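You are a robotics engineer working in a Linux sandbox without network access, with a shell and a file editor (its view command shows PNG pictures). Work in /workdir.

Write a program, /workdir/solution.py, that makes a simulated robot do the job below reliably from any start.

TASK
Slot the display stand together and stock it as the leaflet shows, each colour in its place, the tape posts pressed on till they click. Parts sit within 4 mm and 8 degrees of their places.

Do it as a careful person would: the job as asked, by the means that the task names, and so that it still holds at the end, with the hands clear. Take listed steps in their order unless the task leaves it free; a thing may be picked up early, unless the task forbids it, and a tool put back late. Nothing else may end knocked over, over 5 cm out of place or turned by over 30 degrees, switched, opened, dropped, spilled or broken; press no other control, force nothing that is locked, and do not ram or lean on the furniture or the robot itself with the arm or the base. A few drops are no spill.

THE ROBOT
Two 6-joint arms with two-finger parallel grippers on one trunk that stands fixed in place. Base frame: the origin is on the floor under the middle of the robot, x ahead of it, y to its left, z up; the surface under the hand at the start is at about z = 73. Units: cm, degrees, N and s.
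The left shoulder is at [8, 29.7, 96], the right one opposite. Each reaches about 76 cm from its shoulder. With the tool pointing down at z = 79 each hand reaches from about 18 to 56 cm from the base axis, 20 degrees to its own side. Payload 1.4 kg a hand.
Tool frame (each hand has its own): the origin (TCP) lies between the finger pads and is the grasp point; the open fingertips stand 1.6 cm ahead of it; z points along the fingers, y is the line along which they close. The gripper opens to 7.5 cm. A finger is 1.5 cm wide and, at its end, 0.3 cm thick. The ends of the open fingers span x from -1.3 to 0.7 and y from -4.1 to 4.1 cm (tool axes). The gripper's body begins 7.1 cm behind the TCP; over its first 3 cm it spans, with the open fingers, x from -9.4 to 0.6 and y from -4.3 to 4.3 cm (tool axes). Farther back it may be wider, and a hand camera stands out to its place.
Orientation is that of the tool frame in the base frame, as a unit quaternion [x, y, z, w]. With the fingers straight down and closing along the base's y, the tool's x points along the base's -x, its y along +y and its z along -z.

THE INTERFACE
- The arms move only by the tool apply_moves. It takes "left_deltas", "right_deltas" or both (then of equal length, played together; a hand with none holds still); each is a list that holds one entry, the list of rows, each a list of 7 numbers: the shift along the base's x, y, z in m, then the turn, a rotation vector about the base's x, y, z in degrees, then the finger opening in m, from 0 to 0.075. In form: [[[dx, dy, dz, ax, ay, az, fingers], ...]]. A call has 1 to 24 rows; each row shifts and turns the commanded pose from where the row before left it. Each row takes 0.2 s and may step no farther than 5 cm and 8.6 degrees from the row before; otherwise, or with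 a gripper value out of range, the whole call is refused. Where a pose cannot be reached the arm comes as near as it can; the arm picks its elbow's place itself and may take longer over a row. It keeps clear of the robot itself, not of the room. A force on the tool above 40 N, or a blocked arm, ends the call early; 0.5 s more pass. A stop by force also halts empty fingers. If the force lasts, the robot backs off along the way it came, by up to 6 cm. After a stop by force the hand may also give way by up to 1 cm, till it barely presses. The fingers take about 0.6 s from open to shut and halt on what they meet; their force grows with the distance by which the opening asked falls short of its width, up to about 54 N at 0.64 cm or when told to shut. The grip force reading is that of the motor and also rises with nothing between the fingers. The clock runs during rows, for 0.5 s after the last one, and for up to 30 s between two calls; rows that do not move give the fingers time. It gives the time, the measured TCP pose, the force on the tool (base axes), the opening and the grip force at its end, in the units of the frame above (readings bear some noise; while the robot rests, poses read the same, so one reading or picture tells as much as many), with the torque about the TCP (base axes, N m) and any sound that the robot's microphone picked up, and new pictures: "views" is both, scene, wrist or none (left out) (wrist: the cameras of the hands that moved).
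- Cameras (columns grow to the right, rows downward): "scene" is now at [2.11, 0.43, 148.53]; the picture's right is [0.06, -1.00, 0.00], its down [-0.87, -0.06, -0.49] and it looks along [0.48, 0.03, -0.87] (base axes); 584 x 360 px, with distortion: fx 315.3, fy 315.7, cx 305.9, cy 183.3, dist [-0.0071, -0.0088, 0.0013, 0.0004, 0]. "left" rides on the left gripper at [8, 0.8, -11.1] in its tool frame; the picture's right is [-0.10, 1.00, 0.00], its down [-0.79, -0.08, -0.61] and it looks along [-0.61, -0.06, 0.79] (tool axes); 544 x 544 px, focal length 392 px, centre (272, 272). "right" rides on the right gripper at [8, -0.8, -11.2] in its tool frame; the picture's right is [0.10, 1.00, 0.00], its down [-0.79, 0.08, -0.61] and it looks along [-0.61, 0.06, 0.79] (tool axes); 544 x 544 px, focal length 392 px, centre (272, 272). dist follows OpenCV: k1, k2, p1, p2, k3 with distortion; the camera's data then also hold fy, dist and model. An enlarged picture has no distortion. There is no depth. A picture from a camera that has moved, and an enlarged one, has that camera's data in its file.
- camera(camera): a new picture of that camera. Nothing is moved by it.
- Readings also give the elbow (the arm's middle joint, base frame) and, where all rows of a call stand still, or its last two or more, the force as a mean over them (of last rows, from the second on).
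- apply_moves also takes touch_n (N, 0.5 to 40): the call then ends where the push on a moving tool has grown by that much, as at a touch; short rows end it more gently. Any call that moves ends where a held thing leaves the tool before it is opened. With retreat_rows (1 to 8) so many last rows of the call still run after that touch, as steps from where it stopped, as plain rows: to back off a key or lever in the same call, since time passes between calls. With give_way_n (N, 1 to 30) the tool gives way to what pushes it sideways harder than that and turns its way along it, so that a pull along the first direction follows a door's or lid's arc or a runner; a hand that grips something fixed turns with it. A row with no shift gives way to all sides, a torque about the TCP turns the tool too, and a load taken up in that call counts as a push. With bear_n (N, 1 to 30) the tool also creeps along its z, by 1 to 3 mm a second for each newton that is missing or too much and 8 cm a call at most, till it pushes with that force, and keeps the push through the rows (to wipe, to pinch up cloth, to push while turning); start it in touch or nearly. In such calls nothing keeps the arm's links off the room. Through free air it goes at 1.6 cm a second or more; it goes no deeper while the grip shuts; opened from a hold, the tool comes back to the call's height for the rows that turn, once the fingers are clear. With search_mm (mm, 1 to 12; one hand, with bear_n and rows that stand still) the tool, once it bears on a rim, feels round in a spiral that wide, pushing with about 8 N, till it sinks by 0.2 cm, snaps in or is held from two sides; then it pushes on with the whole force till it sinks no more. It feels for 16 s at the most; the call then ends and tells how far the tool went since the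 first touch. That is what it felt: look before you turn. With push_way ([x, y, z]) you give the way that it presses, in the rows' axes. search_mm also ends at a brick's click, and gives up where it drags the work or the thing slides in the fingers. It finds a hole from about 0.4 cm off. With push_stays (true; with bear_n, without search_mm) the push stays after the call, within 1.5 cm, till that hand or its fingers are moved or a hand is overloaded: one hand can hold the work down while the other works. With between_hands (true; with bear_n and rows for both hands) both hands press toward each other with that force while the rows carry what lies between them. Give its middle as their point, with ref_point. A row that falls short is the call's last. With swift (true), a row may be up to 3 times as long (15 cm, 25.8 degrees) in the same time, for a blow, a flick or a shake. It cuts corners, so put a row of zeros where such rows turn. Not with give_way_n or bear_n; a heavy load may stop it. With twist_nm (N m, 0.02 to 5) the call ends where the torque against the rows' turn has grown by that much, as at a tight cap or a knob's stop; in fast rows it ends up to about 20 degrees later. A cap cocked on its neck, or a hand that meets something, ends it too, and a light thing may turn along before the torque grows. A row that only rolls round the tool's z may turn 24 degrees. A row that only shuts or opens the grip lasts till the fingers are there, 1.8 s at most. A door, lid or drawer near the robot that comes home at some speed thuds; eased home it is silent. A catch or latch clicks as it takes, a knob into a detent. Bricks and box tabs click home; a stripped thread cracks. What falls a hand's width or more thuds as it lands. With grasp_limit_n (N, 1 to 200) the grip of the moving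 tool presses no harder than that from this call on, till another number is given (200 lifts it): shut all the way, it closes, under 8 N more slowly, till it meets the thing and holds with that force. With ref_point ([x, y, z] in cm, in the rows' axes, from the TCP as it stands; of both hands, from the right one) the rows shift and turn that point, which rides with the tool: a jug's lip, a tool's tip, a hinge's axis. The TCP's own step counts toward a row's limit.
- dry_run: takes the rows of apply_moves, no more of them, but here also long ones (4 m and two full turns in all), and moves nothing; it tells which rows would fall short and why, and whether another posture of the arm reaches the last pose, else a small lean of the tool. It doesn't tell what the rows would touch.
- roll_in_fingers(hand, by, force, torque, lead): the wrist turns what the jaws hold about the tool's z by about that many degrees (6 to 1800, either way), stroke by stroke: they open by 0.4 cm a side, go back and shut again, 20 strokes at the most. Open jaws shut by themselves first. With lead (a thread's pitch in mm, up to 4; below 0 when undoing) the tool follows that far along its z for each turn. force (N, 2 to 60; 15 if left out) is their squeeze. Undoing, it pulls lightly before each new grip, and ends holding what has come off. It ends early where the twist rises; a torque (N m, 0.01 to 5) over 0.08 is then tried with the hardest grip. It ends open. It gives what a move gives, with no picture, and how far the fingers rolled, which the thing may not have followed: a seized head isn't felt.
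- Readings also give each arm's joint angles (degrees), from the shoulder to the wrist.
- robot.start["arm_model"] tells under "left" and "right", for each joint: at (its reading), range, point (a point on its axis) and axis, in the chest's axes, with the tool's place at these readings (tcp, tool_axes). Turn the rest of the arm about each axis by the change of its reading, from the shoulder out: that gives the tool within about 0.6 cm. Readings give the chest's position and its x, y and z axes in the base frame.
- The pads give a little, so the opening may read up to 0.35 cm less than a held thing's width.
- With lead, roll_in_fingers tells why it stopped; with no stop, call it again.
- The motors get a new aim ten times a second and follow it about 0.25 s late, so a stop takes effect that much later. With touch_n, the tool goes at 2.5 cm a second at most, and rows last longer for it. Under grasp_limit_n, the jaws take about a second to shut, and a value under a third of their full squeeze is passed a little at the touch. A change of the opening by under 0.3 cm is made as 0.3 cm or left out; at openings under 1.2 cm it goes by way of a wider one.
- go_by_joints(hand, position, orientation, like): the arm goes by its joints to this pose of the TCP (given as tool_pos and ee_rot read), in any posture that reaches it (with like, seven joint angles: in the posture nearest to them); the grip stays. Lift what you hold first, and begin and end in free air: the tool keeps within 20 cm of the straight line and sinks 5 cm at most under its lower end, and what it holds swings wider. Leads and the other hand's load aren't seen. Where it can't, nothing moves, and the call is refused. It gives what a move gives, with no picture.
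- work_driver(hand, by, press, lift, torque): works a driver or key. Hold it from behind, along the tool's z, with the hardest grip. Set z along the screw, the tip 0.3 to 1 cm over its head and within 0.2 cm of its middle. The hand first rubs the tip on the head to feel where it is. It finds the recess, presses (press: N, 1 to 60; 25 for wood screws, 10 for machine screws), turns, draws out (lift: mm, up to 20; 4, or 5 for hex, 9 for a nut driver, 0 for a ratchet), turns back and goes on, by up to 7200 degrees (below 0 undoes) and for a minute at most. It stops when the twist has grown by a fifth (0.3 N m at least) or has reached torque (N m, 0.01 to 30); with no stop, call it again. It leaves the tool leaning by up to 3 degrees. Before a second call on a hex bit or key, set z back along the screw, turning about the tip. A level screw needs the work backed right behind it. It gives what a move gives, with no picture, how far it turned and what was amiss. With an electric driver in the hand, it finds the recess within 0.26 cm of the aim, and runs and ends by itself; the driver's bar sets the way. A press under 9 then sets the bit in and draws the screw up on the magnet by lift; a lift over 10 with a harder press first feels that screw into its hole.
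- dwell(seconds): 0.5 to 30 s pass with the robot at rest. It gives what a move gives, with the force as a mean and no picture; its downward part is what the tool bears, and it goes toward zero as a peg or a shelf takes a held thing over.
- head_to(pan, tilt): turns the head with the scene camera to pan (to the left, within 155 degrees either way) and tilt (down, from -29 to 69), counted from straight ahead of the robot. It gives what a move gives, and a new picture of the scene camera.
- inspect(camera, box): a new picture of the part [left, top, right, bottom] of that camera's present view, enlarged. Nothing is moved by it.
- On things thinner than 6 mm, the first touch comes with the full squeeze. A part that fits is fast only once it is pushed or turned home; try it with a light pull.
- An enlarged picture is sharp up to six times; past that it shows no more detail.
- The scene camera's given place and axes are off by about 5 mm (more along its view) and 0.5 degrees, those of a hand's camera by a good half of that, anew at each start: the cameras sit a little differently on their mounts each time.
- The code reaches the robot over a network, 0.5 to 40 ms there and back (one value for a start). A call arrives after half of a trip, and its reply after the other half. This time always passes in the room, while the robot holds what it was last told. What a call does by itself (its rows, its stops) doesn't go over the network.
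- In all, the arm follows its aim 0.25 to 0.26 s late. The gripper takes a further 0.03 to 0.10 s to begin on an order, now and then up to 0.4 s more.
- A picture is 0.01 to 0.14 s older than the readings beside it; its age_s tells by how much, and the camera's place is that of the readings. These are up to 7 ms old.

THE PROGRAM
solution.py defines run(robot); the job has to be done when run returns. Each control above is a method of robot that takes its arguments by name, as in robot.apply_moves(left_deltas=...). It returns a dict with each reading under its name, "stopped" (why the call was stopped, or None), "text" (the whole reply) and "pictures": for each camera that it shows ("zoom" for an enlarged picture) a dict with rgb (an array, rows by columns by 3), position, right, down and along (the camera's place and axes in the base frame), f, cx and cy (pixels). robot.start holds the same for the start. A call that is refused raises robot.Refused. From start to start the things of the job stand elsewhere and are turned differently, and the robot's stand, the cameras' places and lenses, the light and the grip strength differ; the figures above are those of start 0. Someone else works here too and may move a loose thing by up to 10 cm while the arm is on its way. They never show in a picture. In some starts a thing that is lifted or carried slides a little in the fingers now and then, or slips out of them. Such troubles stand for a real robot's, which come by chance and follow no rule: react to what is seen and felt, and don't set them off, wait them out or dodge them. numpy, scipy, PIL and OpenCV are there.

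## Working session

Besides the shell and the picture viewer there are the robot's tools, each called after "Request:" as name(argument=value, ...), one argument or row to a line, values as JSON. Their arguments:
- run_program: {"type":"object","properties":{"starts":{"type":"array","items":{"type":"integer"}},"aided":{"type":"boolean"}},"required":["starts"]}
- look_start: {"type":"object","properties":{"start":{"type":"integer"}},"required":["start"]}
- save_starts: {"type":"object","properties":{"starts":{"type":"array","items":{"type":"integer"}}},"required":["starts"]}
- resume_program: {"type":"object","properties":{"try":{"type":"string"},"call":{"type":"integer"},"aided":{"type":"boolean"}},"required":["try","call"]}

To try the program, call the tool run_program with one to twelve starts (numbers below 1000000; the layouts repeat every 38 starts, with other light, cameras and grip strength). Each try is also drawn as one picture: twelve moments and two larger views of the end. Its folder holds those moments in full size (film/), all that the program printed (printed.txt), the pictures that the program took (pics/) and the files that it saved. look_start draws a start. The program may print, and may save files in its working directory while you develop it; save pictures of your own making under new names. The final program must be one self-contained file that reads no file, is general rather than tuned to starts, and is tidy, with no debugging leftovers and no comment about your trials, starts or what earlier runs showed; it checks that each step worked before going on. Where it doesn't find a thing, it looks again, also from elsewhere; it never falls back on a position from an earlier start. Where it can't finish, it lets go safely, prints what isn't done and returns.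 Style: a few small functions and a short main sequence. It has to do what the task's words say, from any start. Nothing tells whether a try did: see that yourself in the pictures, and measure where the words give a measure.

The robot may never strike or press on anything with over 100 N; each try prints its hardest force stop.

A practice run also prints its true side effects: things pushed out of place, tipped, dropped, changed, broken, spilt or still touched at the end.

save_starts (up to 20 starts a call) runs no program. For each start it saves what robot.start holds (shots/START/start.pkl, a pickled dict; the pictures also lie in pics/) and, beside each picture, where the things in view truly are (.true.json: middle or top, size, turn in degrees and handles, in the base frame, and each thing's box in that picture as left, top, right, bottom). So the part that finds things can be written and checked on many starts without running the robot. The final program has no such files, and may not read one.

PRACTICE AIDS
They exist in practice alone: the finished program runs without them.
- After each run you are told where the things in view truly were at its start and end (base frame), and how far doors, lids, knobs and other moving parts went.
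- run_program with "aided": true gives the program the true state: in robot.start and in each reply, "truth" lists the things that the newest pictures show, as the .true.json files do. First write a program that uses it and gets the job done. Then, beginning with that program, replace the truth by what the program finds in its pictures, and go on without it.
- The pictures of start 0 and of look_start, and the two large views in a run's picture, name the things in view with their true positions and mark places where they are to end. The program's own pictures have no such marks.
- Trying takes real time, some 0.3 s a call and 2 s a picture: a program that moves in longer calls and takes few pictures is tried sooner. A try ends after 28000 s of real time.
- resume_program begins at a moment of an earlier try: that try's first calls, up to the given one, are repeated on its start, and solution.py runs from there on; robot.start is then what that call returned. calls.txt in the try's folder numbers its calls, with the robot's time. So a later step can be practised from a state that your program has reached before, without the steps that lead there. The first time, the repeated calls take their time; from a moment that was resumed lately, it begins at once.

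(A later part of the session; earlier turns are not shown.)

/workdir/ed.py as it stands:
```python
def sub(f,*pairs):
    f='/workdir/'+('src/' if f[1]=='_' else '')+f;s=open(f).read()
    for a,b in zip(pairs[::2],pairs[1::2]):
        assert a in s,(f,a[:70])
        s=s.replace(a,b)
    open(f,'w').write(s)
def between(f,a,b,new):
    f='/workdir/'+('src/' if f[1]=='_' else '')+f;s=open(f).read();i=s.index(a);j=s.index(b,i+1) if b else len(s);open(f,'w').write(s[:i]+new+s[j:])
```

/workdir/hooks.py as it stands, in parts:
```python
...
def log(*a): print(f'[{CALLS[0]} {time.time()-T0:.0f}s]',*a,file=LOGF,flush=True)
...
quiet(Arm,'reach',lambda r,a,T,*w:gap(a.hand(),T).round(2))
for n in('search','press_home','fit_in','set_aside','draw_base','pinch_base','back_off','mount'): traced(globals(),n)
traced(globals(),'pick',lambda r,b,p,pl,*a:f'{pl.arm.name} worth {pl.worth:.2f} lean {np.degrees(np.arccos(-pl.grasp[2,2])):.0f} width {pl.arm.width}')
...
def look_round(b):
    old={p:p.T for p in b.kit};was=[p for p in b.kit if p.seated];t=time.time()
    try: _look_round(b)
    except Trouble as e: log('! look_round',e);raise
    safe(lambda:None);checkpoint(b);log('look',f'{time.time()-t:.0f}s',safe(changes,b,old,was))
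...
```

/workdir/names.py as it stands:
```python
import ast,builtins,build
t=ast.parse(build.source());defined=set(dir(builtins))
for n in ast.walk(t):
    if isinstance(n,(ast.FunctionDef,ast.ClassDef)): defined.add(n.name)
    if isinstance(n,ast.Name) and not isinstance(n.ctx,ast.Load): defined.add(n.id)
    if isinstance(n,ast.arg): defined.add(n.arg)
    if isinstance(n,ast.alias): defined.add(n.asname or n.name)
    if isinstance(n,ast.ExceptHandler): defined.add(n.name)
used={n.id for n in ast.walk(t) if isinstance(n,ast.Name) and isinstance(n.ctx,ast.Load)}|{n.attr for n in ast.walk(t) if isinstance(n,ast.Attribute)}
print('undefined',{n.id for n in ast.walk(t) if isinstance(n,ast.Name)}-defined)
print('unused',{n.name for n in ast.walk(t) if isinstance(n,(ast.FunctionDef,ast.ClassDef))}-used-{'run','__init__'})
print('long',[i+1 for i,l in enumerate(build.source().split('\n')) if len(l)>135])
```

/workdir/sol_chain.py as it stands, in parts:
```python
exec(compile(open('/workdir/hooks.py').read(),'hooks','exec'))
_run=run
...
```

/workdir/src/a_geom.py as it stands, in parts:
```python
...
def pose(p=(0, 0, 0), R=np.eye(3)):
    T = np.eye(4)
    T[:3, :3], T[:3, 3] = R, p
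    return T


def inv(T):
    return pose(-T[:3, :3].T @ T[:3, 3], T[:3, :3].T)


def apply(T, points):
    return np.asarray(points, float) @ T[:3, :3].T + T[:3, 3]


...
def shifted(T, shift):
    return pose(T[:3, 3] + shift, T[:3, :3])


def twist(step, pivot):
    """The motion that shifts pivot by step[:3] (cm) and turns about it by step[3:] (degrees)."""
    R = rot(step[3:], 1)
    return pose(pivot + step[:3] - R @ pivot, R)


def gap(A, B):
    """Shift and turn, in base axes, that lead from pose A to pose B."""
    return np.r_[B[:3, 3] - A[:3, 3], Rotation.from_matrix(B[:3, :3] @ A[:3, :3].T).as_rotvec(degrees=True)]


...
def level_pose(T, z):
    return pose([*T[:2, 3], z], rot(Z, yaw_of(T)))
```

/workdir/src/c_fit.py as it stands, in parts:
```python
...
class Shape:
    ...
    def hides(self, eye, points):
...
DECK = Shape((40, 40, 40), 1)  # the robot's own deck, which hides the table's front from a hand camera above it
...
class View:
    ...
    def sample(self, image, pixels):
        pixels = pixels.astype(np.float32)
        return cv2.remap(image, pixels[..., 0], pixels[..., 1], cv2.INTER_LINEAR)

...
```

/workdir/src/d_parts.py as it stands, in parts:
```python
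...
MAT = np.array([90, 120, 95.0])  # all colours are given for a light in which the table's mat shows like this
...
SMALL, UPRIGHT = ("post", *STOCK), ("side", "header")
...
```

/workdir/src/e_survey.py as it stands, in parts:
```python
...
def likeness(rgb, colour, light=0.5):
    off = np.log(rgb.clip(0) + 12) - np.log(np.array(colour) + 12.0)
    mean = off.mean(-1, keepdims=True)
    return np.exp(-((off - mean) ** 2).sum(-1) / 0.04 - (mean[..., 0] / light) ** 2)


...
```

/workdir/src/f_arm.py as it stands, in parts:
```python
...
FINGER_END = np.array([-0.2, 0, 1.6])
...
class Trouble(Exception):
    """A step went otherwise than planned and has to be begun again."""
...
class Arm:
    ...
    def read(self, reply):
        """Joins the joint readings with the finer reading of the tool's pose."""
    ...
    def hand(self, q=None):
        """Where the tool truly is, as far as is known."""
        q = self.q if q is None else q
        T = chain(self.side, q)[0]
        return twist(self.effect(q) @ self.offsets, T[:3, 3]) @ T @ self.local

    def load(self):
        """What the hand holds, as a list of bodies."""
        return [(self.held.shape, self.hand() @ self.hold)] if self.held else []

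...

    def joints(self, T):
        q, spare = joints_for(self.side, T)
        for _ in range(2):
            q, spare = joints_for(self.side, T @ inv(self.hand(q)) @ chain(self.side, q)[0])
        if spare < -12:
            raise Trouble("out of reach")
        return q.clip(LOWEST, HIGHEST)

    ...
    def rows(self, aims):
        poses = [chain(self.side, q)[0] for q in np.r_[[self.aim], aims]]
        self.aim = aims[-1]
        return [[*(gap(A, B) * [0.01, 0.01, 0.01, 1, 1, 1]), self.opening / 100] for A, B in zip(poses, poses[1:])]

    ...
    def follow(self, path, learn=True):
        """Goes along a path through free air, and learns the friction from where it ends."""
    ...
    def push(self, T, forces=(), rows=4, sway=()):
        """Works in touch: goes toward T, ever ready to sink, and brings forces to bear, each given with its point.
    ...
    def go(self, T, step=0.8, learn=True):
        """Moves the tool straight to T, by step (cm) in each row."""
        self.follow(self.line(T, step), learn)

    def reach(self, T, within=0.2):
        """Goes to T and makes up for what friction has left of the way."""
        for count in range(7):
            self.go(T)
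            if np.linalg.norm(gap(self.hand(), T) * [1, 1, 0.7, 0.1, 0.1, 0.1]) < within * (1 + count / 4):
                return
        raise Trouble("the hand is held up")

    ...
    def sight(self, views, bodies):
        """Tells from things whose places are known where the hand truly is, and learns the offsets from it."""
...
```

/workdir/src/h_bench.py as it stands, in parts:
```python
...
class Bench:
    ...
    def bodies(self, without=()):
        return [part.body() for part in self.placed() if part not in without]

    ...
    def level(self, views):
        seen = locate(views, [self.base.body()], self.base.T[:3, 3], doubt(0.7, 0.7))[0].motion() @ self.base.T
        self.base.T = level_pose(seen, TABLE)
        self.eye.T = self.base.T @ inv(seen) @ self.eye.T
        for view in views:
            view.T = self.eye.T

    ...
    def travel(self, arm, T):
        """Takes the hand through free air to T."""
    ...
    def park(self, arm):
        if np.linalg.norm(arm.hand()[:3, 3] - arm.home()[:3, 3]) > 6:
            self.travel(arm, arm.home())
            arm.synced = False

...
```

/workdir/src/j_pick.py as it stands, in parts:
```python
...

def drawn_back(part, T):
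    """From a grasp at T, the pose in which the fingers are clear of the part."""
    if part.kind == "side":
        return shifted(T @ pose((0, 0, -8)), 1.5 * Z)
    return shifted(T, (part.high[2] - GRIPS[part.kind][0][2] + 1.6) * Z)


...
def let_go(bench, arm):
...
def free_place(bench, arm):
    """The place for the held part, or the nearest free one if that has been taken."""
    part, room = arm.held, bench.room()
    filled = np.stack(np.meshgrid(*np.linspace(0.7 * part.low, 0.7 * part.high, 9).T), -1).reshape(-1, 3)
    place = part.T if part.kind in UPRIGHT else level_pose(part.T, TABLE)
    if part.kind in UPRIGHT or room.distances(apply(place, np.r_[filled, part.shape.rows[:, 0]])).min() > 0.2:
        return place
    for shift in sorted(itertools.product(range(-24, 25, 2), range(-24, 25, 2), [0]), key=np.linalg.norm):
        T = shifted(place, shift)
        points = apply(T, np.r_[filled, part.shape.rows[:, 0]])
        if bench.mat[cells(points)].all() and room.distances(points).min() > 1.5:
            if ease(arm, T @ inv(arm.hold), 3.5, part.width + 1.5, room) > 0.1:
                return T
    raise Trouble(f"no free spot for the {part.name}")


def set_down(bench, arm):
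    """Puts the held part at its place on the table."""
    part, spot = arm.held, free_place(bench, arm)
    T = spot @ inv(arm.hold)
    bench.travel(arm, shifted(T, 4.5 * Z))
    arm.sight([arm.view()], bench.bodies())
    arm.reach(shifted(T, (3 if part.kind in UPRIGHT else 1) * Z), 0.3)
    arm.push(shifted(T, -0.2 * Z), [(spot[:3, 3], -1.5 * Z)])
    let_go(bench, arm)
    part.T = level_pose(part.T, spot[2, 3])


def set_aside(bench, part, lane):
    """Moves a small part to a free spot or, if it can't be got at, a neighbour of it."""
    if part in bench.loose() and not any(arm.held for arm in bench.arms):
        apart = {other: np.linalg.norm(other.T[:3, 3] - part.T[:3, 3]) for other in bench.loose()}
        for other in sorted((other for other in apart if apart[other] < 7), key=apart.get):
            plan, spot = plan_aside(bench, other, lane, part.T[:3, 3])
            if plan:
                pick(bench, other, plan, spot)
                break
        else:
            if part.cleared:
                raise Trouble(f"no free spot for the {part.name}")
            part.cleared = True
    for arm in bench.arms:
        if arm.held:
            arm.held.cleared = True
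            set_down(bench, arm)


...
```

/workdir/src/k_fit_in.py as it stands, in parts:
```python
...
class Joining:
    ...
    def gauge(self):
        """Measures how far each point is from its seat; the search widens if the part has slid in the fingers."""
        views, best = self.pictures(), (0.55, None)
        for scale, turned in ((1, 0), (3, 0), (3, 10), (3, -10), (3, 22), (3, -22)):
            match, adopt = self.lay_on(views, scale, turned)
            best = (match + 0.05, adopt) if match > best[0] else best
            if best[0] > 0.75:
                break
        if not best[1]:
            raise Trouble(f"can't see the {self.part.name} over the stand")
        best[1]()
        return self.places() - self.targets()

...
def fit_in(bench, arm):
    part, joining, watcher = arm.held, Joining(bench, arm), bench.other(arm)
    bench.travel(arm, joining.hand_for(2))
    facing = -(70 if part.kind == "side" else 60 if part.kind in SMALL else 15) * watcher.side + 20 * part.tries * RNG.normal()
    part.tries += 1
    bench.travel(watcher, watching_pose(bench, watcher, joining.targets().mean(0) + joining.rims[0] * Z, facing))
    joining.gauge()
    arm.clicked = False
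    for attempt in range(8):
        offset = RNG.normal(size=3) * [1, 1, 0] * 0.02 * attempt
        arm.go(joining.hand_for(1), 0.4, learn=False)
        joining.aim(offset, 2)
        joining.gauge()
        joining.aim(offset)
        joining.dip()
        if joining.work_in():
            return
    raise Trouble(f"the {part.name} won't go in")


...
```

```bash
cd /workdir; python3 - <<'E'
from ed import *
between('j_pick.py','def set_down(','def set_aside(','''def shows_mat(bench, arm, view, points):
    """Whether the hand camera shows the bare mat at these points, as far as it sees them."""
    pixels = view.pixels(points[None])
    strange = (likeness(view.sample(view.smooth, pixels), MAT, 1.2) < 0.5)[0] & (view.sample(view.free, pixels) > 0)[0]
    for shape, T in bench.bodies() + arm.load() + [(DECK, np.eye(4))]:
        strange &= ~shape.hides(apply(inv(T), view.T[:3, 3]), apply(inv(T), points))
    return strange.mean() < 0.15


def set_down(bench, arm):
    """Puts the held part at its place on the table, after another look round if something seems to lie there."""
    part = arm.held
    for sure in (part.kind in UPRIGHT, True):
        spot = free_place(bench, arm)
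        T = spot @ inv(arm.hold)
        bench.travel(arm, shifted(T, 4.5 * Z))
        view = arm.view()
        arm.sight([view], bench.bodies())
        if sure or shows_mat(bench, arm, view, apply(spot, inner_points(part) * [1, 1, 0])):
            break
        look_round(bench)
    arm.reach(shifted(T, (3 if part.kind in UPRIGHT else 1) * Z), 0.3)
    arm.push(shifted(T, -0.2 * Z), [(spot[:3, 3], -1.5 * Z)])
    let_go(bench, arm)
    part.T = level_pose(part.T, spot[2, 3])


def square_up(bench, arm):
    """Stands a plate that has swung in the fingers on the rack by its low corner, and rolls it back level."""
    part, R = arm.held, arm.held.T[:3, :3] @ arm.meant[:3, :3].T
    holds = [twist(np.r_[0, 0, 0, -share * arm.swing() * Y], FINGER_END) @ arm.hold for share in np.linspace(0, 1, 12)]
    corner = min((end * X for end in (-7, 7)), key=lambda corner: (R @ apply(arm.hold, corner))[2])
    corner = corner * (1.6 if part is bench.header else 1)
    rest = apply(bench.rack.T, (0.6 * corner[0], -2.5, 2.6))
    poses = [pose(rest - R @ apply(hold, corner), R) for hold in holds]
    bench.travel(arm, shifted(poses[0], 3 * Z))
    arm.follow(np.array([arm.joints(T) for T in poses]), learn=False)
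    arm.hold = holds[-1]
    arm.go(shifted(arm.hand(), 4 * Z), 0.5, learn=False)


''')
sub('j_pick.py','''    filled = np.stack(np.meshgrid(*np.linspace(0.7 * part.low, 0.7 * part.high, 9).T), -1).reshape(-1, 3)
''','''    filled = np.r_[inner_points(part), part.shape.rows[:, 0]]
''','apply(place, np.r_[filled, part.shape.rows[:, 0]])','apply(place, filled)','apply(T, np.r_[filled, part.shape.rows[:, 0]])','apply(T, filled)',
'''def drawn_back(''','''def inner_points(part):
    return np.stack(np.meshgrid(*np.linspace(0.7 * part.low, 0.7 * part.high, 9).T), -1).reshape(-1, 3)


def drawn_back(''')
sub('f_arm.py','''    def joints(self, T):
''','''    def swing(self):
        """By how many degrees the held part has turned between the pads."""
        return gap(self.meant, self.hold)[4]

    def joints(self, T):
''')
sub('k_fit_in.py','''        for scale, turned in ((1, 0), (3, 0), (3, 10), (3, -10), (3, 22), (3, -22)):
''','''        swings = sorted(range(-77, 78, 11) if self.part.kind in UPRIGHT else range(-22, 23, 11), key=abs)
        for scale, turned in [(1, 0)] + [(3, swing) for swing in swings]:
''','''    joining.gauge()
    arm.clicked = False
''','''    joining.gauge()
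    if part.kind in UPRIGHT and abs(arm.swing()) > 16:
        bench.park(watcher)
        square_up(bench, arm)
        raise Trouble(f"the {part.name} has swung in the fingers")
    arm.clicked = False
''')
s=open('hooks.py').read()
s=s.replace("'back_off','mount'): traced","'back_off','mount','square_up'): traced")
s+='''
_shows_mat=shows_mat
def shows_mat(*a):
    r=_shows_mat(*a)
    if not r: log('! shows_mat False',a[1].held.name)
    return r
'''
open('hooks.py','w').write(s)
E
grep -n "def gap" -A6 src/a_geom.py; cat sol_chain.py; python3 names.py; echo /workdir/runs/055_start216/ck1072.pkl > RESUME; python3 build.py dev
```

```text
49:def gap(A, B):
50-    """Shift and turn, in base axes, that lead from pose A to pose B."""
51-    return np.r_[B[:3, 3] - A[:3, 3], Rotation.from_matrix(B[:3, :3] @ A[:3, :3].T).as_rotvec(degrees=True)]
52-
53-
54-def yaw_of(T):
55-    return np.degrees(np.arctan2(T[1, 0], T[0, 0]))
exec(compile(open('/workdir/hooks.py').read(),'hooks','exec'))
_run=run
def run(robot):
    try: run2(robot)
    except Exception as e:
        log('! mount CRASH',repr(e));print(traceback.format_exc());raise SystemExit(repr(e)) from None
def run2(robot):
    if os.path.exists('/workdir/PATCH'): exec(open('/workdir/PATCH').read(),globals())
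    if not os.path.exists('/workdir/RESUME'): return _run(Spy(robot))
    q=np.r_[np.delete(robot.start['left_joint angles'],2),np.delete(robot.start['right_joint angles'],2)]
    path=min(open('/workdir/RESUME').read().split(),key=lambda p:abs(np.concatenate([a['q'] for a in pickle.load(open(p,'rb'))['arms']])-q).sum())
    log('resume',path);b=restore(Spy(robot),path)
    if os.path.exists('/workdir/DO'): return exec(open('/workdir/DO').read(),globals(),dict(b=b))
    if not b.kit[1].seated: make_room(b)
    n=int(open('/workdir/STOP').read()) if os.path.exists('/workdir/STOP') else 99
    for part in b.kit[n+1:]: part.sought,part.T=True,None
    if n<99: b.lost=lambda:[p for p in b.kit[:n+1] if p.T is None]
    assemble(b)
undefined set()
unused set()
long []
```

```bash
cd /workdir && ls && cat RESUME && wc -l src/*.py
```

```text
RESUME
__pycache__
bak
build.py
dev.py
ed.py
fake.py
hd.sh
hooks.py
kin.py
kin0.py
lg.sh
mont.py
names.py
o.png
o1.txt
o2.txt
old_arm_test.py
pics
plot.py
pr.py
runs
shots
sol_chain.py
sol_fit1.py
solution.py
src
st.py
start0
summ.py
t1.py
t10.py
t11.py
t12.py
t13.py
t14.py
t15.py
t16.py
t17.py
t18.py
t19.py
t2.py
t20.py
t21.py
t22.py
t23.py
t24.py
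t25.py
t26.py
t27.py
t28.py
t29.py
t3.py
t30.py
t31.py
t32.py
t33.py
t34.py
t35.py
t36.py
t37.py
t38.py
t39.py
t4.py
t40.py
t41.py
t42.py
t43.py
t44.py
t45.py
t46.py
t47.py
t48.py
t5.py
t6.py
t7.py
t8.py
t9.py
util.py
/workdir/runs/055_start216/ck1072.pkl
   59 src/a_geom.py
  287 src/c_fit.py
   55 src/d_kin.py
  109 src/d_parts.py
   87 src/e_survey.py
  275 src/f_arm.py
  115 src/g_room.py
  160 src/h_bench.py
  153 src/i_plan.py
  172 src/j_pick.py
  248 src/k_fit_in.py
   91 src/l_check.py
  126 src/m_main.py
 1937 total
```

```bash
cd /workdir && cat src/k_fit_in.py src/l_check.py src/m_main.py
```

```text
# ---------------------------------------------------------------- fitting a part in its place

def watching_pose(bench, watcher, target, facing):
    """Where the free hand's camera sees the target well, as nearly as may be along the azimuth facing."""
    room, options = bench.room_for(watcher), []
    for azimuth, slope, distance in itertools.product(range(-90, 91, 10), (42, 52, 62), (23, 27, 31, 36)):
        R = pointing(azimuth, slope - 17)
        eye = target - distance * pointing(azimuth, slope)[:, 2]
        cost = abs(azimuth - facing) / 25 + abs(slope - 52) / 20 + distance / 8
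        options.append((cost, pose(eye - R @ watcher.mount[:3, 3], R)))
    for cost, T in sorted(options, key=lambda option: option[0]):
        q, spare = joints_for(watcher.side, T)
        hidden = DECK.hides((T @ watcher.mount)[:3, 3], target[None] - [2, 0, 2])[0]
        if spare > 6 and not hidden and room.clearance(watcher.side, q, 7.5) > 3.5:
            return T
    raise Trouble("no place to watch from")


def mates(bench, part):
    """The points at which a part joins the stand, each with the part that takes it."""
    right, left, white, pink, yellow = bench.kit[1:6]
    if part.kind == "side":
        return [(-6.8 * X, bench.base), (6.8 * X, bench.base)]
    if part.kind in ("shelf", "header"):
        return [(apply(inv(part.seat), side.seat[:3, 3]) * X, side) for side in (right, left)]
    if part.kind == "roll":
        return [(0 * X, bench.parts("post")[bench.parts("roll").index(part)])]
    return [(0 * X, {"post": yellow, "jar": pink, "stamp": white}[part.kind])]


def stand_in_play(bench, scale=1):
    """The stand's parts as bodies for a fit, each with the plays that its joints leave it."""
    bodies, axes = {}, np.kron(np.eye(2), bench.base.T[:3, :3])
    for part in bench.parts("base", "side", "shelf", "post"):
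        if part.seated:
            T, plays = bench.base.T @ part.seat, []
            if part.kind == "side":
                plays = [Play(apply(T, 0.6 * Z), axes @ doubt([0.06, 0.03, 0.07 * scale], [2, 0.5 * scale, 0.15]), part.T @ inv(T))]
            if part.kind == "shelf":
                sigma = doubt([0.05 + 0.008 * scale * part.seat[2, 3], 0.04 * part.seat[2, 3], 0.07 * scale], [0.3, 0.5 * scale, 0.3])
                plays = [Play(T[:3, 3], axes @ sigma, part.T @ inv(T))]
            if part.kind == "post":
                plays = bodies[bench.kit[5]][2]
            bodies[part] = (part.shape, T, plays)
    return bodies


# for each kind: the heights over its seat at which it meets the stand, the tilt that lets its first point lead, how far
# behind its seat it is best set down, and how closely the first point has to be aimed along and across the base
JOINTS = {"side": ((1.26,), 2.5, 0, (0.1, 0.02)), "shelf": ((1.0,), 1.2, -0.12, (0.07, 0.02)),
          "header": ((3.8, 2.0), 0.8, 0.05, (0.07, 0.03)), "post": ((1.0,), 0, 0, (0.03, 0.03)),
          "roll": ((2.8,), 0, 0, (0.03, 0.03)), "jar": ((0.6,), 0, 0, (0.04, 0.04)), "stamp": ((0.6,), 0, 0, (0.035, 0.035))}


class Joining:
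    """Works the held part into its seat, by what the two hand cameras show."""

    def __init__(self, bench, arm):
        self.bench, self.arm, self.part, self.cameras = bench, arm, arm.held, (bench.other(arm), arm)
        self.points, self.hosts = zip(*mates(bench, self.part)[::-arm.side if self.part.kind != "side" else 1])
        self.rims, self.tilt, self.behind, self.within = JOINTS[self.part.kind]
        self.axes = bench.base.T[:3, :3]

    def targets(self):
        return np.array([apply(host.T @ inv(host.seat) @ self.part.seat, p) for p, host in zip(self.points, self.hosts)])

    def places(self):
        return apply(self.arm.hand() @ self.arm.hold, self.points)

    def hand_for(self, over):
        """The hand's pose with the first point that far over the rim; a shelf keeps off the steps behind it."""
        T, targets = self.bench.base.T @ self.part.seat, self.targets()
        T = shifted(T, targets[0] - apply(T, self.points[0]))
        shift = self.axes @ [self.behind - 0.35 * over * (self.part.kind == "shelf"), 0, self.rims[0] + over]
        return twist(np.r_[shift, self.tilt * unit(np.cross(targets[-1] - targets[0], Z))], targets[0]) @ T @ inv(self.arm.hold)

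    def pictures(self):
        """Views of the watching hand, of the holding hand and, for a big part, of the scene camera."""
        small, views = self.part.kind in SMALL, []
        for camera in self.cameras:
            views.append(camera.view(self.targets() + corners([-4] * 3, [4] * 3) if small else None))
            self.arm.mask(views[-1])
        return views if small else views + [self.bench.glance(apply(self.arm.hand() @ self.arm.hold, self.part.high * Z / 2))]

    def lay_on(self, views, scale, turned):
        """Fits the stand, the hands and the held part to the views. Gives the match and a function that adopts the fit."""
        arm, bench, stand = self.arm, self.bench, stand_in_play(self.bench, scale)
        read = [camera.hand() @ inv(camera.local) for camera in self.cameras]
        hands = [Play(T[:3, 3], camera.doubt(0.2 * scale), camera.hand() @ inv(T)) for camera, T in zip(self.cameras, read)]
        lying = read[1] @ twist(np.r_[0, 0, 0, turned * Y], FINGER_END) @ arm.clamped(arm.hold)
        loose = max(0, arm.opening - self.part.width)
        slide, tip = 0.15 * scale ** 1.5 + 1.5 * loose, 0.8 + 5 * loose
        sigma = doubt([slide, 0.05 + loose / 2, slide], [tip, 1.5 * scale, tip])
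        hold = Play(read[1][:3, 3], np.kron(np.eye(2), read[1][:3, :3]) @ sigma)
        slid = Play(bench.base.T[:3, 3], resting_doubt(bench.base, 0.15 * scale, 0.4 * scale))
        joints = [plays[0] for host, (_, _, plays) in stand.items() if host.kind in ("side", "shelf")]
        eyes = [(T @ camera.mount, [hand]) for T, camera, hand in zip(read, self.cameras, hands)] + [(bench.eye.T, [slid])]
        fit = Fit([(view, *eye) for view, eye in zip(views, eyes)], [(self.part.shape, lying, [hold, hands[1]]), *stand.values()],
                  [hands[0], slid, *joints, hands[1], hold], [other.body() for other in bench.placed() if other not in stand])

        def adopt():
            for camera, T, hand in zip(self.cameras, read, hands):
                camera.local = inv(T) @ hand.motion() @ T
            for host, (_, T, plays) in stand.items():
                host.T = moved(T, plays)
            arm.hold = inv(read[1]) @ hold.motion() @ lying
        return min(fit.match(0) + (0.25 if self.part.kind in SMALL else 0.1), fit.match(*range(1, len(stand) + 1))), adopt

    def gauge(self):
        """Measures how far each point is from its seat; the search widens if the part has slid in the fingers."""
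        views, best = self.pictures(), (0.55, None)
        swings = sorted(range(-77, 78, 11) if self.part.kind in UPRIGHT else range(-22, 23, 11), key=abs)
        for scale, turned in [(1, 0)] + [(3, swing) for swing in swings]:
            match, adopt = self.lay_on(views, scale, turned)
            best = (match + 0.05, adopt) if match > best[0] else best
            if best[0] > 0.75:
                break
        if not best[1]:
            raise Trouble(f"can't see the {self.part.name} over the stand")
        best[1]()
        return self.places() - self.targets()

    def aim(self, offset, tries=16):
        """Poises the first point just over the rim of its seat, shifted by offset."""
        self.arm.poise(shifted(self.hand_for(0), offset), apply(self.arm.hold, self.points[0]), self.axes[:, :2] / self.within, tries)

    def dip(self):
        """Dips past one rim after the other, as long as nothing holds the part up."""
        for rim in self.rims:
            self.arm.dip(self.hand_for(rim - self.rims[0]), apply(self.arm.hold, self.points[0]), 0.5 + 0.3 * (rim > self.rims[-1]))
            if (self.places() - self.targets())[:, 2].max() > rim - 0.25:
                break

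    def bear_down(self, errors, sideways):
        """Presses on the points that are still high, and sways them with that force, more toward their seats than away."""
        places, heights = self.places(), errors[:, 2]
        rims = np.array([max([rim for rim in self.rims if rim < height + 0.15], default=0) for height in heights])
        free = (rims > 0) & (heights > rims + 0.12)
        levels = np.where(rims < rims.max(), rims.max() - 0.5, np.where(free, rims - 0.4, heights))
        levels = levels if rims.any() else heights - (1.3 * heights).clip(0, 1.3)
        goals = self.targets() if rims.any() else apply(self.bench.base.T @ self.part.seat, self.points)
        goals = goals + np.outer(levels.clip(levels.max() - 0.8), Z) + np.outer(free, self.behind * self.axes[:, 0])
        turn = np.degrees(np.cross(unit(places[-1] - places[0]), unit(goals[-1] - goals[0])))
        led = [rims.argmax()] if rims.any() else slice(None)
        T = twist(np.r_[(goals - places)[led].mean(0), turn], places[led].mean(0)) @ self.arm.hand()
        high = heights > heights.max() - 0.25
        toward = (errors[high].mean(0) * [-5, -5, 0]).clip(-0.5, 0.5)
        ways = [self.axes @ [0.8 * np.sin(a * 2 / 3), np.sin(a), 0] + toward for a in np.radians(np.arange(0, 1080, 45))]
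        sway = [[(point, way * sideways / high.sum()) for point in places[high]] for way in ways if sideways]
        press = 1.0 if not sideways and free.all() else 2.5
        press = press if high.all() else min(press, 1.5 if self.part.kind == "side" else 1.0)
        self.arm.push(T, [(point, -press * Z / high.sum()) for point in places[high]], sway=sway)

    def press_till_click(self):
        for _ in range(3):
            with contextlib.suppress(Trouble):
                for force in range(7, 35, 3):
                    if not self.arm.clicked:
                        self.arm.push(self.arm.hand(), [(self.places()[0], -force * Z)])
        return self.arm.clicked

    def nudge_in(self, errors):
        """Loosens the grip and nudges the header to and fro, till its own weight takes it down the uprights' slots."""
        arm, along, seat, way = self.arm, self.axes[:, 0], self.bench.base.T @ self.part.seat, 1
        middle = shifted(seat, self.targets().mean(0) - apply(seat, self.points).mean(0) + self.rims[-1] * Z) @ inv(arm.hold)
        arm.grip(self.part.width + 0.4)
        for count in range(12):
            high = errors[:, 2].argmax()
            off = (apply(arm.hand() @ arm.hold, self.points[high] + 1.8 * Z) - self.targets()[high]) @ along
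            way = -np.sign(off) if abs(off) > 0.12 else -way
            arm.go(shifted(middle, way * min(0.5 + 0.08 * count, 0.95) * along), 0.1, learn=False)
            arm.go(middle, 0.1, learn=False)
            arm.hold = inv(arm.hand()) @ shifted(seat, errors[:, 2].mean() / 2 * Z)
            errors = self.gauge()
            if errors[:, 2].max() < 0.25:
                break
            if count > 4 and errors[:, 2].min() > self.rims[-1] - 0.3:
                arm.grip(0)
                return False
        return True

    def work_in(self):
        """Bears down for as long as the part sinks, and sways it where it sticks."""
        errors, sideways = self.gauge(), 0.0
        if self.part.kind == "header":
            return errors[:, 2].max() < self.rims[-1] + 0.8 and self.nudge_in(errors)
        while sideways < 2.7 and np.linalg.norm(errors[:, :2], axis=1).min() < 0.45 + 2 * abs(self.behind):
            self.bear_down(errors, sideways)
            before, errors = errors, self.gauge()
            if self.part.kind == "post" and errors[0, 2] < self.rims[0] - 0.2:
                return self.press_till_click()
            if errors[:, 2].max() < (0.3 if sideways else 0.18) and abs(errors[:, :2]).max() < 0.3:
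                return True
            sideways = 0.0 if errors[:, 2].max() < before[:, 2].max() - 0.15 else max(1.4, sideways + 0.6)
        return False


def fit_in(bench, arm):
    part, joining, watcher = arm.held, Joining(bench, arm), bench.other(arm)
    bench.travel(arm, joining.hand_for(2))
    facing = -(70 if part.kind == "side" else 60 if part.kind in SMALL else 15) * watcher.side + 20 * part.tries * RNG.normal()
    part.tries += 1
    bench.travel(watcher, watching_pose(bench, watcher, joining.targets().mean(0) + joining.rims[0] * Z, facing))
    joining.gauge()
    if part.kind in UPRIGHT and abs(arm.swing()) > 16:
        bench.park(watcher)
        square_up(bench, arm)
        raise Trouble(f"the {part.name} has swung in the fingers")
    arm.clicked = False
    for attempt in range(8):
        offset = RNG.normal(size=3) * [1, 1, 0] * 0.02 * attempt
        arm.go(joining.hand_for(1), 0.4, learn=False)
        joining.aim(offset, 2)
        joining.gauge()
        joining.aim(offset)
        joining.dip()
        if joining.work_in():
            return
    raise Trouble(f"the {part.name} won't go in")


PRESS_POINTS = {"side": [(TABS[0], 0, STEPS[0] + 1), (TABS[2], 0, STEPS[2] + 1)], "shelf": [(-9.5, 1.8, 1), (9.5, 1.8, 1)],
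                "header": [(-8, 0, 5.6), (8, 0, 5.6)]}


def proud(bench, part):
    """How far a fitted part stands over its seat at its higher end, and the place to press there."""
    points = PRESS_POINTS.get(part.kind, [0 * Z])
    places = apply(part.T, points)
    over = (places - apply(bench.base.T @ part.seat, points))[:, 2] * (part.kind in PRESS_POINTS)
    return over.max(), places[over.argmax()]


def press_home(bench, part):
    """Presses with the closed fingers on the end of a part that stands proud."""
    (over, place), room = proud(bench, part), bench.room()
    part.presses += 1
    options = [(ease(arm, T, 2, 0, room) - lean / 250, arm, T)
               for arm, azimuth, lean in itertools.product(bench.arms, range(-90, 91, 15), (10, 25, 40, 55))
               for T in [pose(place, rot(Z, azimuth)) @ grasp_at(1.5 * Z, lean)]]
    _, arm, T = max(options, key=lambda option: option[0])
    arm.grip(0)
    bench.travel(arm, T)
    arm.sight([arm.view()], bench.bodies())
    arm.reach(shifted(T, -Z))
    arm.push(shifted(T, -(1.5 + over) * Z), [(place, -4 * Z)], rows=8)
    arm.go(shifted(T, Z), 0.5, learn=False)
    arm.grip(3)
# ---------------------------------------------------------------- looking round between the steps

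def refit_stand(bench, views):
    """Follows the stand, which may have slid, with all that it carries."""
    best = 0.45, None
    for shift, turn in ((0.7, 3), (0.7, 3), (2, 6), (4, 10)):
        stand = stand_in_play(bench)
        whole = Play(bench.base.T[:3, 3], resting_doubt(bench.base, shift, turn))
        joints = [plays[0] for part, (_, _, plays) in stand.items() if part.kind in ("side", "shelf")]
        fit = Fit([(view, view.T, []) for view in views], [(shape, T, plays + [whole]) for shape, T, plays in stand.values()],
                  [whole, *joints], bench.bodies(stand))
        if fit.match() > best[0]:
            best = fit.match(), {part: moved(T, plays + [whole]) for part, (_, T, plays) in stand.items()}
        if best[0] > 0.7:
            break
        for part in stand:
            part.T = bench.base.T @ part.seat
    for part in best[1] or ():
        part.T = best[1][part]
    for part in bench.parts(*STOCK, "header"):
        if part.seated:
            part.T = bench.base.T @ part.seat
    return bool(best[1])


def refit_loose(bench, views, part, known=True):
    """Follows a part; its T becomes None if it doesn't show, unless it is known to lie where it can't be seen."""
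    sigma = doubt([0.3, 0.3, 0], [1, 0, 1]) if part.kind in UPRIGHT else resting_doubt(part, 0.4, 4)
    sigma = doubt([0.08, 0.2, 0.3], [1, 0.5, 0.3]) if part is bench.header and part.seated else sigma
    if not known or sum(len(visible_edges(view, [part.body()], bench.bodies([part]))) for view in views) >= 15:
        play, match = locate(views, [part.body()], part.T[:3, 3], sigma, bench.bodies([part]))
        shift = np.linalg.norm(gap(part.T, play.motion() @ part.T)[:3])
        part.T = play.motion() @ part.T if match > 0.5 + 0.15 * min(shift, 1) else None


def seat_of(bench, part):
    host = mates(bench, part)[0][1]
    return host.T @ inv(host.seat) @ part.seat


def confirm(bench, watcher, part):
    """Looks with the watching hand whether a small part still sits square in its place now that the fingers are gone."""
    seat = part.T = seat_of(bench, part)
    views = [watcher.view(seat[:3, 3] + corners([-4] * 3, [4] * 3))]
    sigma = doubt([0.2, 0.2, 0.1], [4, 4, 3 * bool(part.period)])
    play, match = locate(views, [part.body()], part.middle(), sigma, bench.bodies([part]))
    if match > 0.5 and abs(play.doubt @ play.state * np.repeat([1 / 0.5, 1 / 7], 3)).max() > 1:
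        part.T, part.seated = play.motion() @ seat, False


def check_stock(bench, views):
    """Sees whether all that was put on the stand still sits in its place, and whether a lost part has dropped into its own."""
    for part in bench.parts(*STOCK, "header"):
        known = part.seated
        if known or part.T is None and mates(bench, part)[0][1].seated:
            seat = part.T = seat_of(bench, part)
            part.seated = True
            refit_loose(bench, views, part, known)
            part.seated = part.T is not None and np.linalg.norm(gap(seat, part.T)[:2]) < 0.45


def look_round(bench):
    """Parks the hands, looks whether everything is where it is thought to be, and finds again what isn't."""
    for arm in bench.arms:
        bench.park(arm)
    views = bench.photograph(np.concatenate([outline(part, part.T) for part in bench.placed()]), 3)
    if not refit_stand(bench, views):
        raise Trouble("can't make out the stand")
    for part in bench.placed():
        if not part.seated and part is not bench.rack:
            refit_loose(bench, views, part)
    check_stock(bench, views)
    if bench.lost():
        views = bench.whole_table()
        bench.find_lost(views)
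        bench.map_clutter(views)


def search(bench):
    """Looks for lost parts from elsewhere, with the hand cameras."""
    for arm, y, x in itertools.product(bench.arms, (10, 32), (40, 58)):
        if bench.lost() and not arm.held:
            with contextlib.suppress(Trouble):
                bench.park(bench.other(arm))
                bench.travel(arm, watching_pose(bench, arm, np.array([x, y * arm.side, TABLE]), 0))
                views = [arm.view()]
                arm.sight(views, bench.bodies())
                bench.find_lost(views)
    for arm in bench.arms:
        bench.park(arm)
    bench.map_clutter(bench.whole_table())
# ---------------------------------------------------------------- the job

def back_off(bench):
    """After trouble: notes what has slipped out, and lifts the hands clear of the work."""
    for arm in bench.arms:
        if arm.held and (arm.opening > 0 or arm.width < 0.5 * arm.held.width):
            arm.held.T, arm.held = None, None
        with contextlib.suppress(Trouble):
            if not arm.held and arm.opening == 0:
                arm.grip(min(7.5, arm.width + 1))
            if bench.room().clearance(arm.side, arm.q, arm.width) < 4:
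                arm.go(shifted(arm.hand(), 4 * Z), 0.5, learn=False)


def persist(bench, step, *args, tries=5):
    """Does a step and looks round; after trouble it backs off, looks round and begins the step again."""
    for count in range(tries):
        try:
            step(bench, *args)
            break
        except Trouble:
            back_off(bench)
            if count == tries - 1:
                raise
        finally:
            look_round(bench)


def make_room(bench):
    """Draws the base into reach, after clearing its way."""
    for enough in (0.2, 0.05, 0.0, -0.1):
        if bench.lost():
            search(bench)
        if any(part.kind not in SMALL for part in bench.lost()):
            raise Trouble("can't find the whole kit")
        track = [bench.base.T] if site_worth(bench, bench.base.T) > enough else choose_track(bench)
        lane = Lane(bench, track)
        for _ in range(20):
            if not (part := next_to_clear(bench, lane)):
                break
            persist(bench, set_aside, part, lane)
        if len(track) == 1:
            return
        with contextlib.suppress(Trouble):
            persist(bench, draw_base, track, tries=1)


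def make_way(bench, part):
    """Sets aside a small part that is hard to take to its seat from where it lies, or one that is in a big part's way."""
    lane = Lane(bench, [bench.base.T])
    if part.kind not in SMALL:
        gaps = {other: elbow_room(other, lane.wanted) for other in bench.loose()}
        part = min((other for other in gaps if gaps[other] < 1), key=gaps.get, default=None)
    if part:
        set_aside(bench, part, lane)
    return part is not None


def mount(bench, part):
    """Takes a part and fits it; a grasp with which that has failed twice is given up for a new one."""
    if part.T is None:
        search(bench)
    part.sought = part.T is None
    if part.seated or part.sought:
        return
    for arm in bench.arms:
        if arm.held and (arm.held is not part or part.tries % 2 == 0 and part.kind not in UPRIGHT):
            set_down(bench, arm)
    if not bench.holder(part):
        plan, part.picks = plan_now(bench, part), part.picks + 1
        if (plan.worth < 0.08 and part.picks < 4 or part.picks == 5) and make_way(bench, part):
            return
        pick(bench, part, plan)
    arm = bench.holder(part)
    fit_in(bench, arm)
    part.seated = True
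    if part.kind in STOCK:
        let_go(bench, arm)
        bench.park(arm)
        confirm(bench, bench.other(arm), part)
    else:
        with contextlib.suppress(Trouble):
            bench.park(bench.other(arm))
        let_go(bench, arm)


def get_ready(bench):
    if not any(bench.survey(tilt) for tilt in (56, 52, 60)):
        raise Trouble("can't find the base")
    for arm in bench.arms:
        bench.calibrate(arm)
    look_round(bench)


def is_due(bench, part):
    if part.seated:
        return part.presses < 3 and proud(bench, part)[0] > 0.3
    return (part.T is not None or not part.sought) and all(host.seated for _, host in mates(bench, part))


def assemble(bench):
    for _ in range(len(bench.kit) + 12):
        if part := next((part for part in bench.kit if is_due(bench, part)), None):
            persist(bench, press_home if part.seated else mount, part)


def withdraw(bench):
    """Puts back what a hand still holds, and takes both hands out of the way."""
    for arm in bench.arms:
        with contextlib.suppress(Trouble):
            if arm.held:
                set_down(bench, arm)
            bench.park(arm)


def run(robot):
    bench = Bench(robot)
    try:
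        get_ready(bench)
        make_room(bench)
        assemble(bench)
    except Trouble as trouble:
        print("Stopped:", trouble)
        withdraw(bench)
    left = [part.name for part in bench.kit if not part.seated]
    print("Not done: " + ", ".join(left) if left else "The stand is assembled and stocked.")
```

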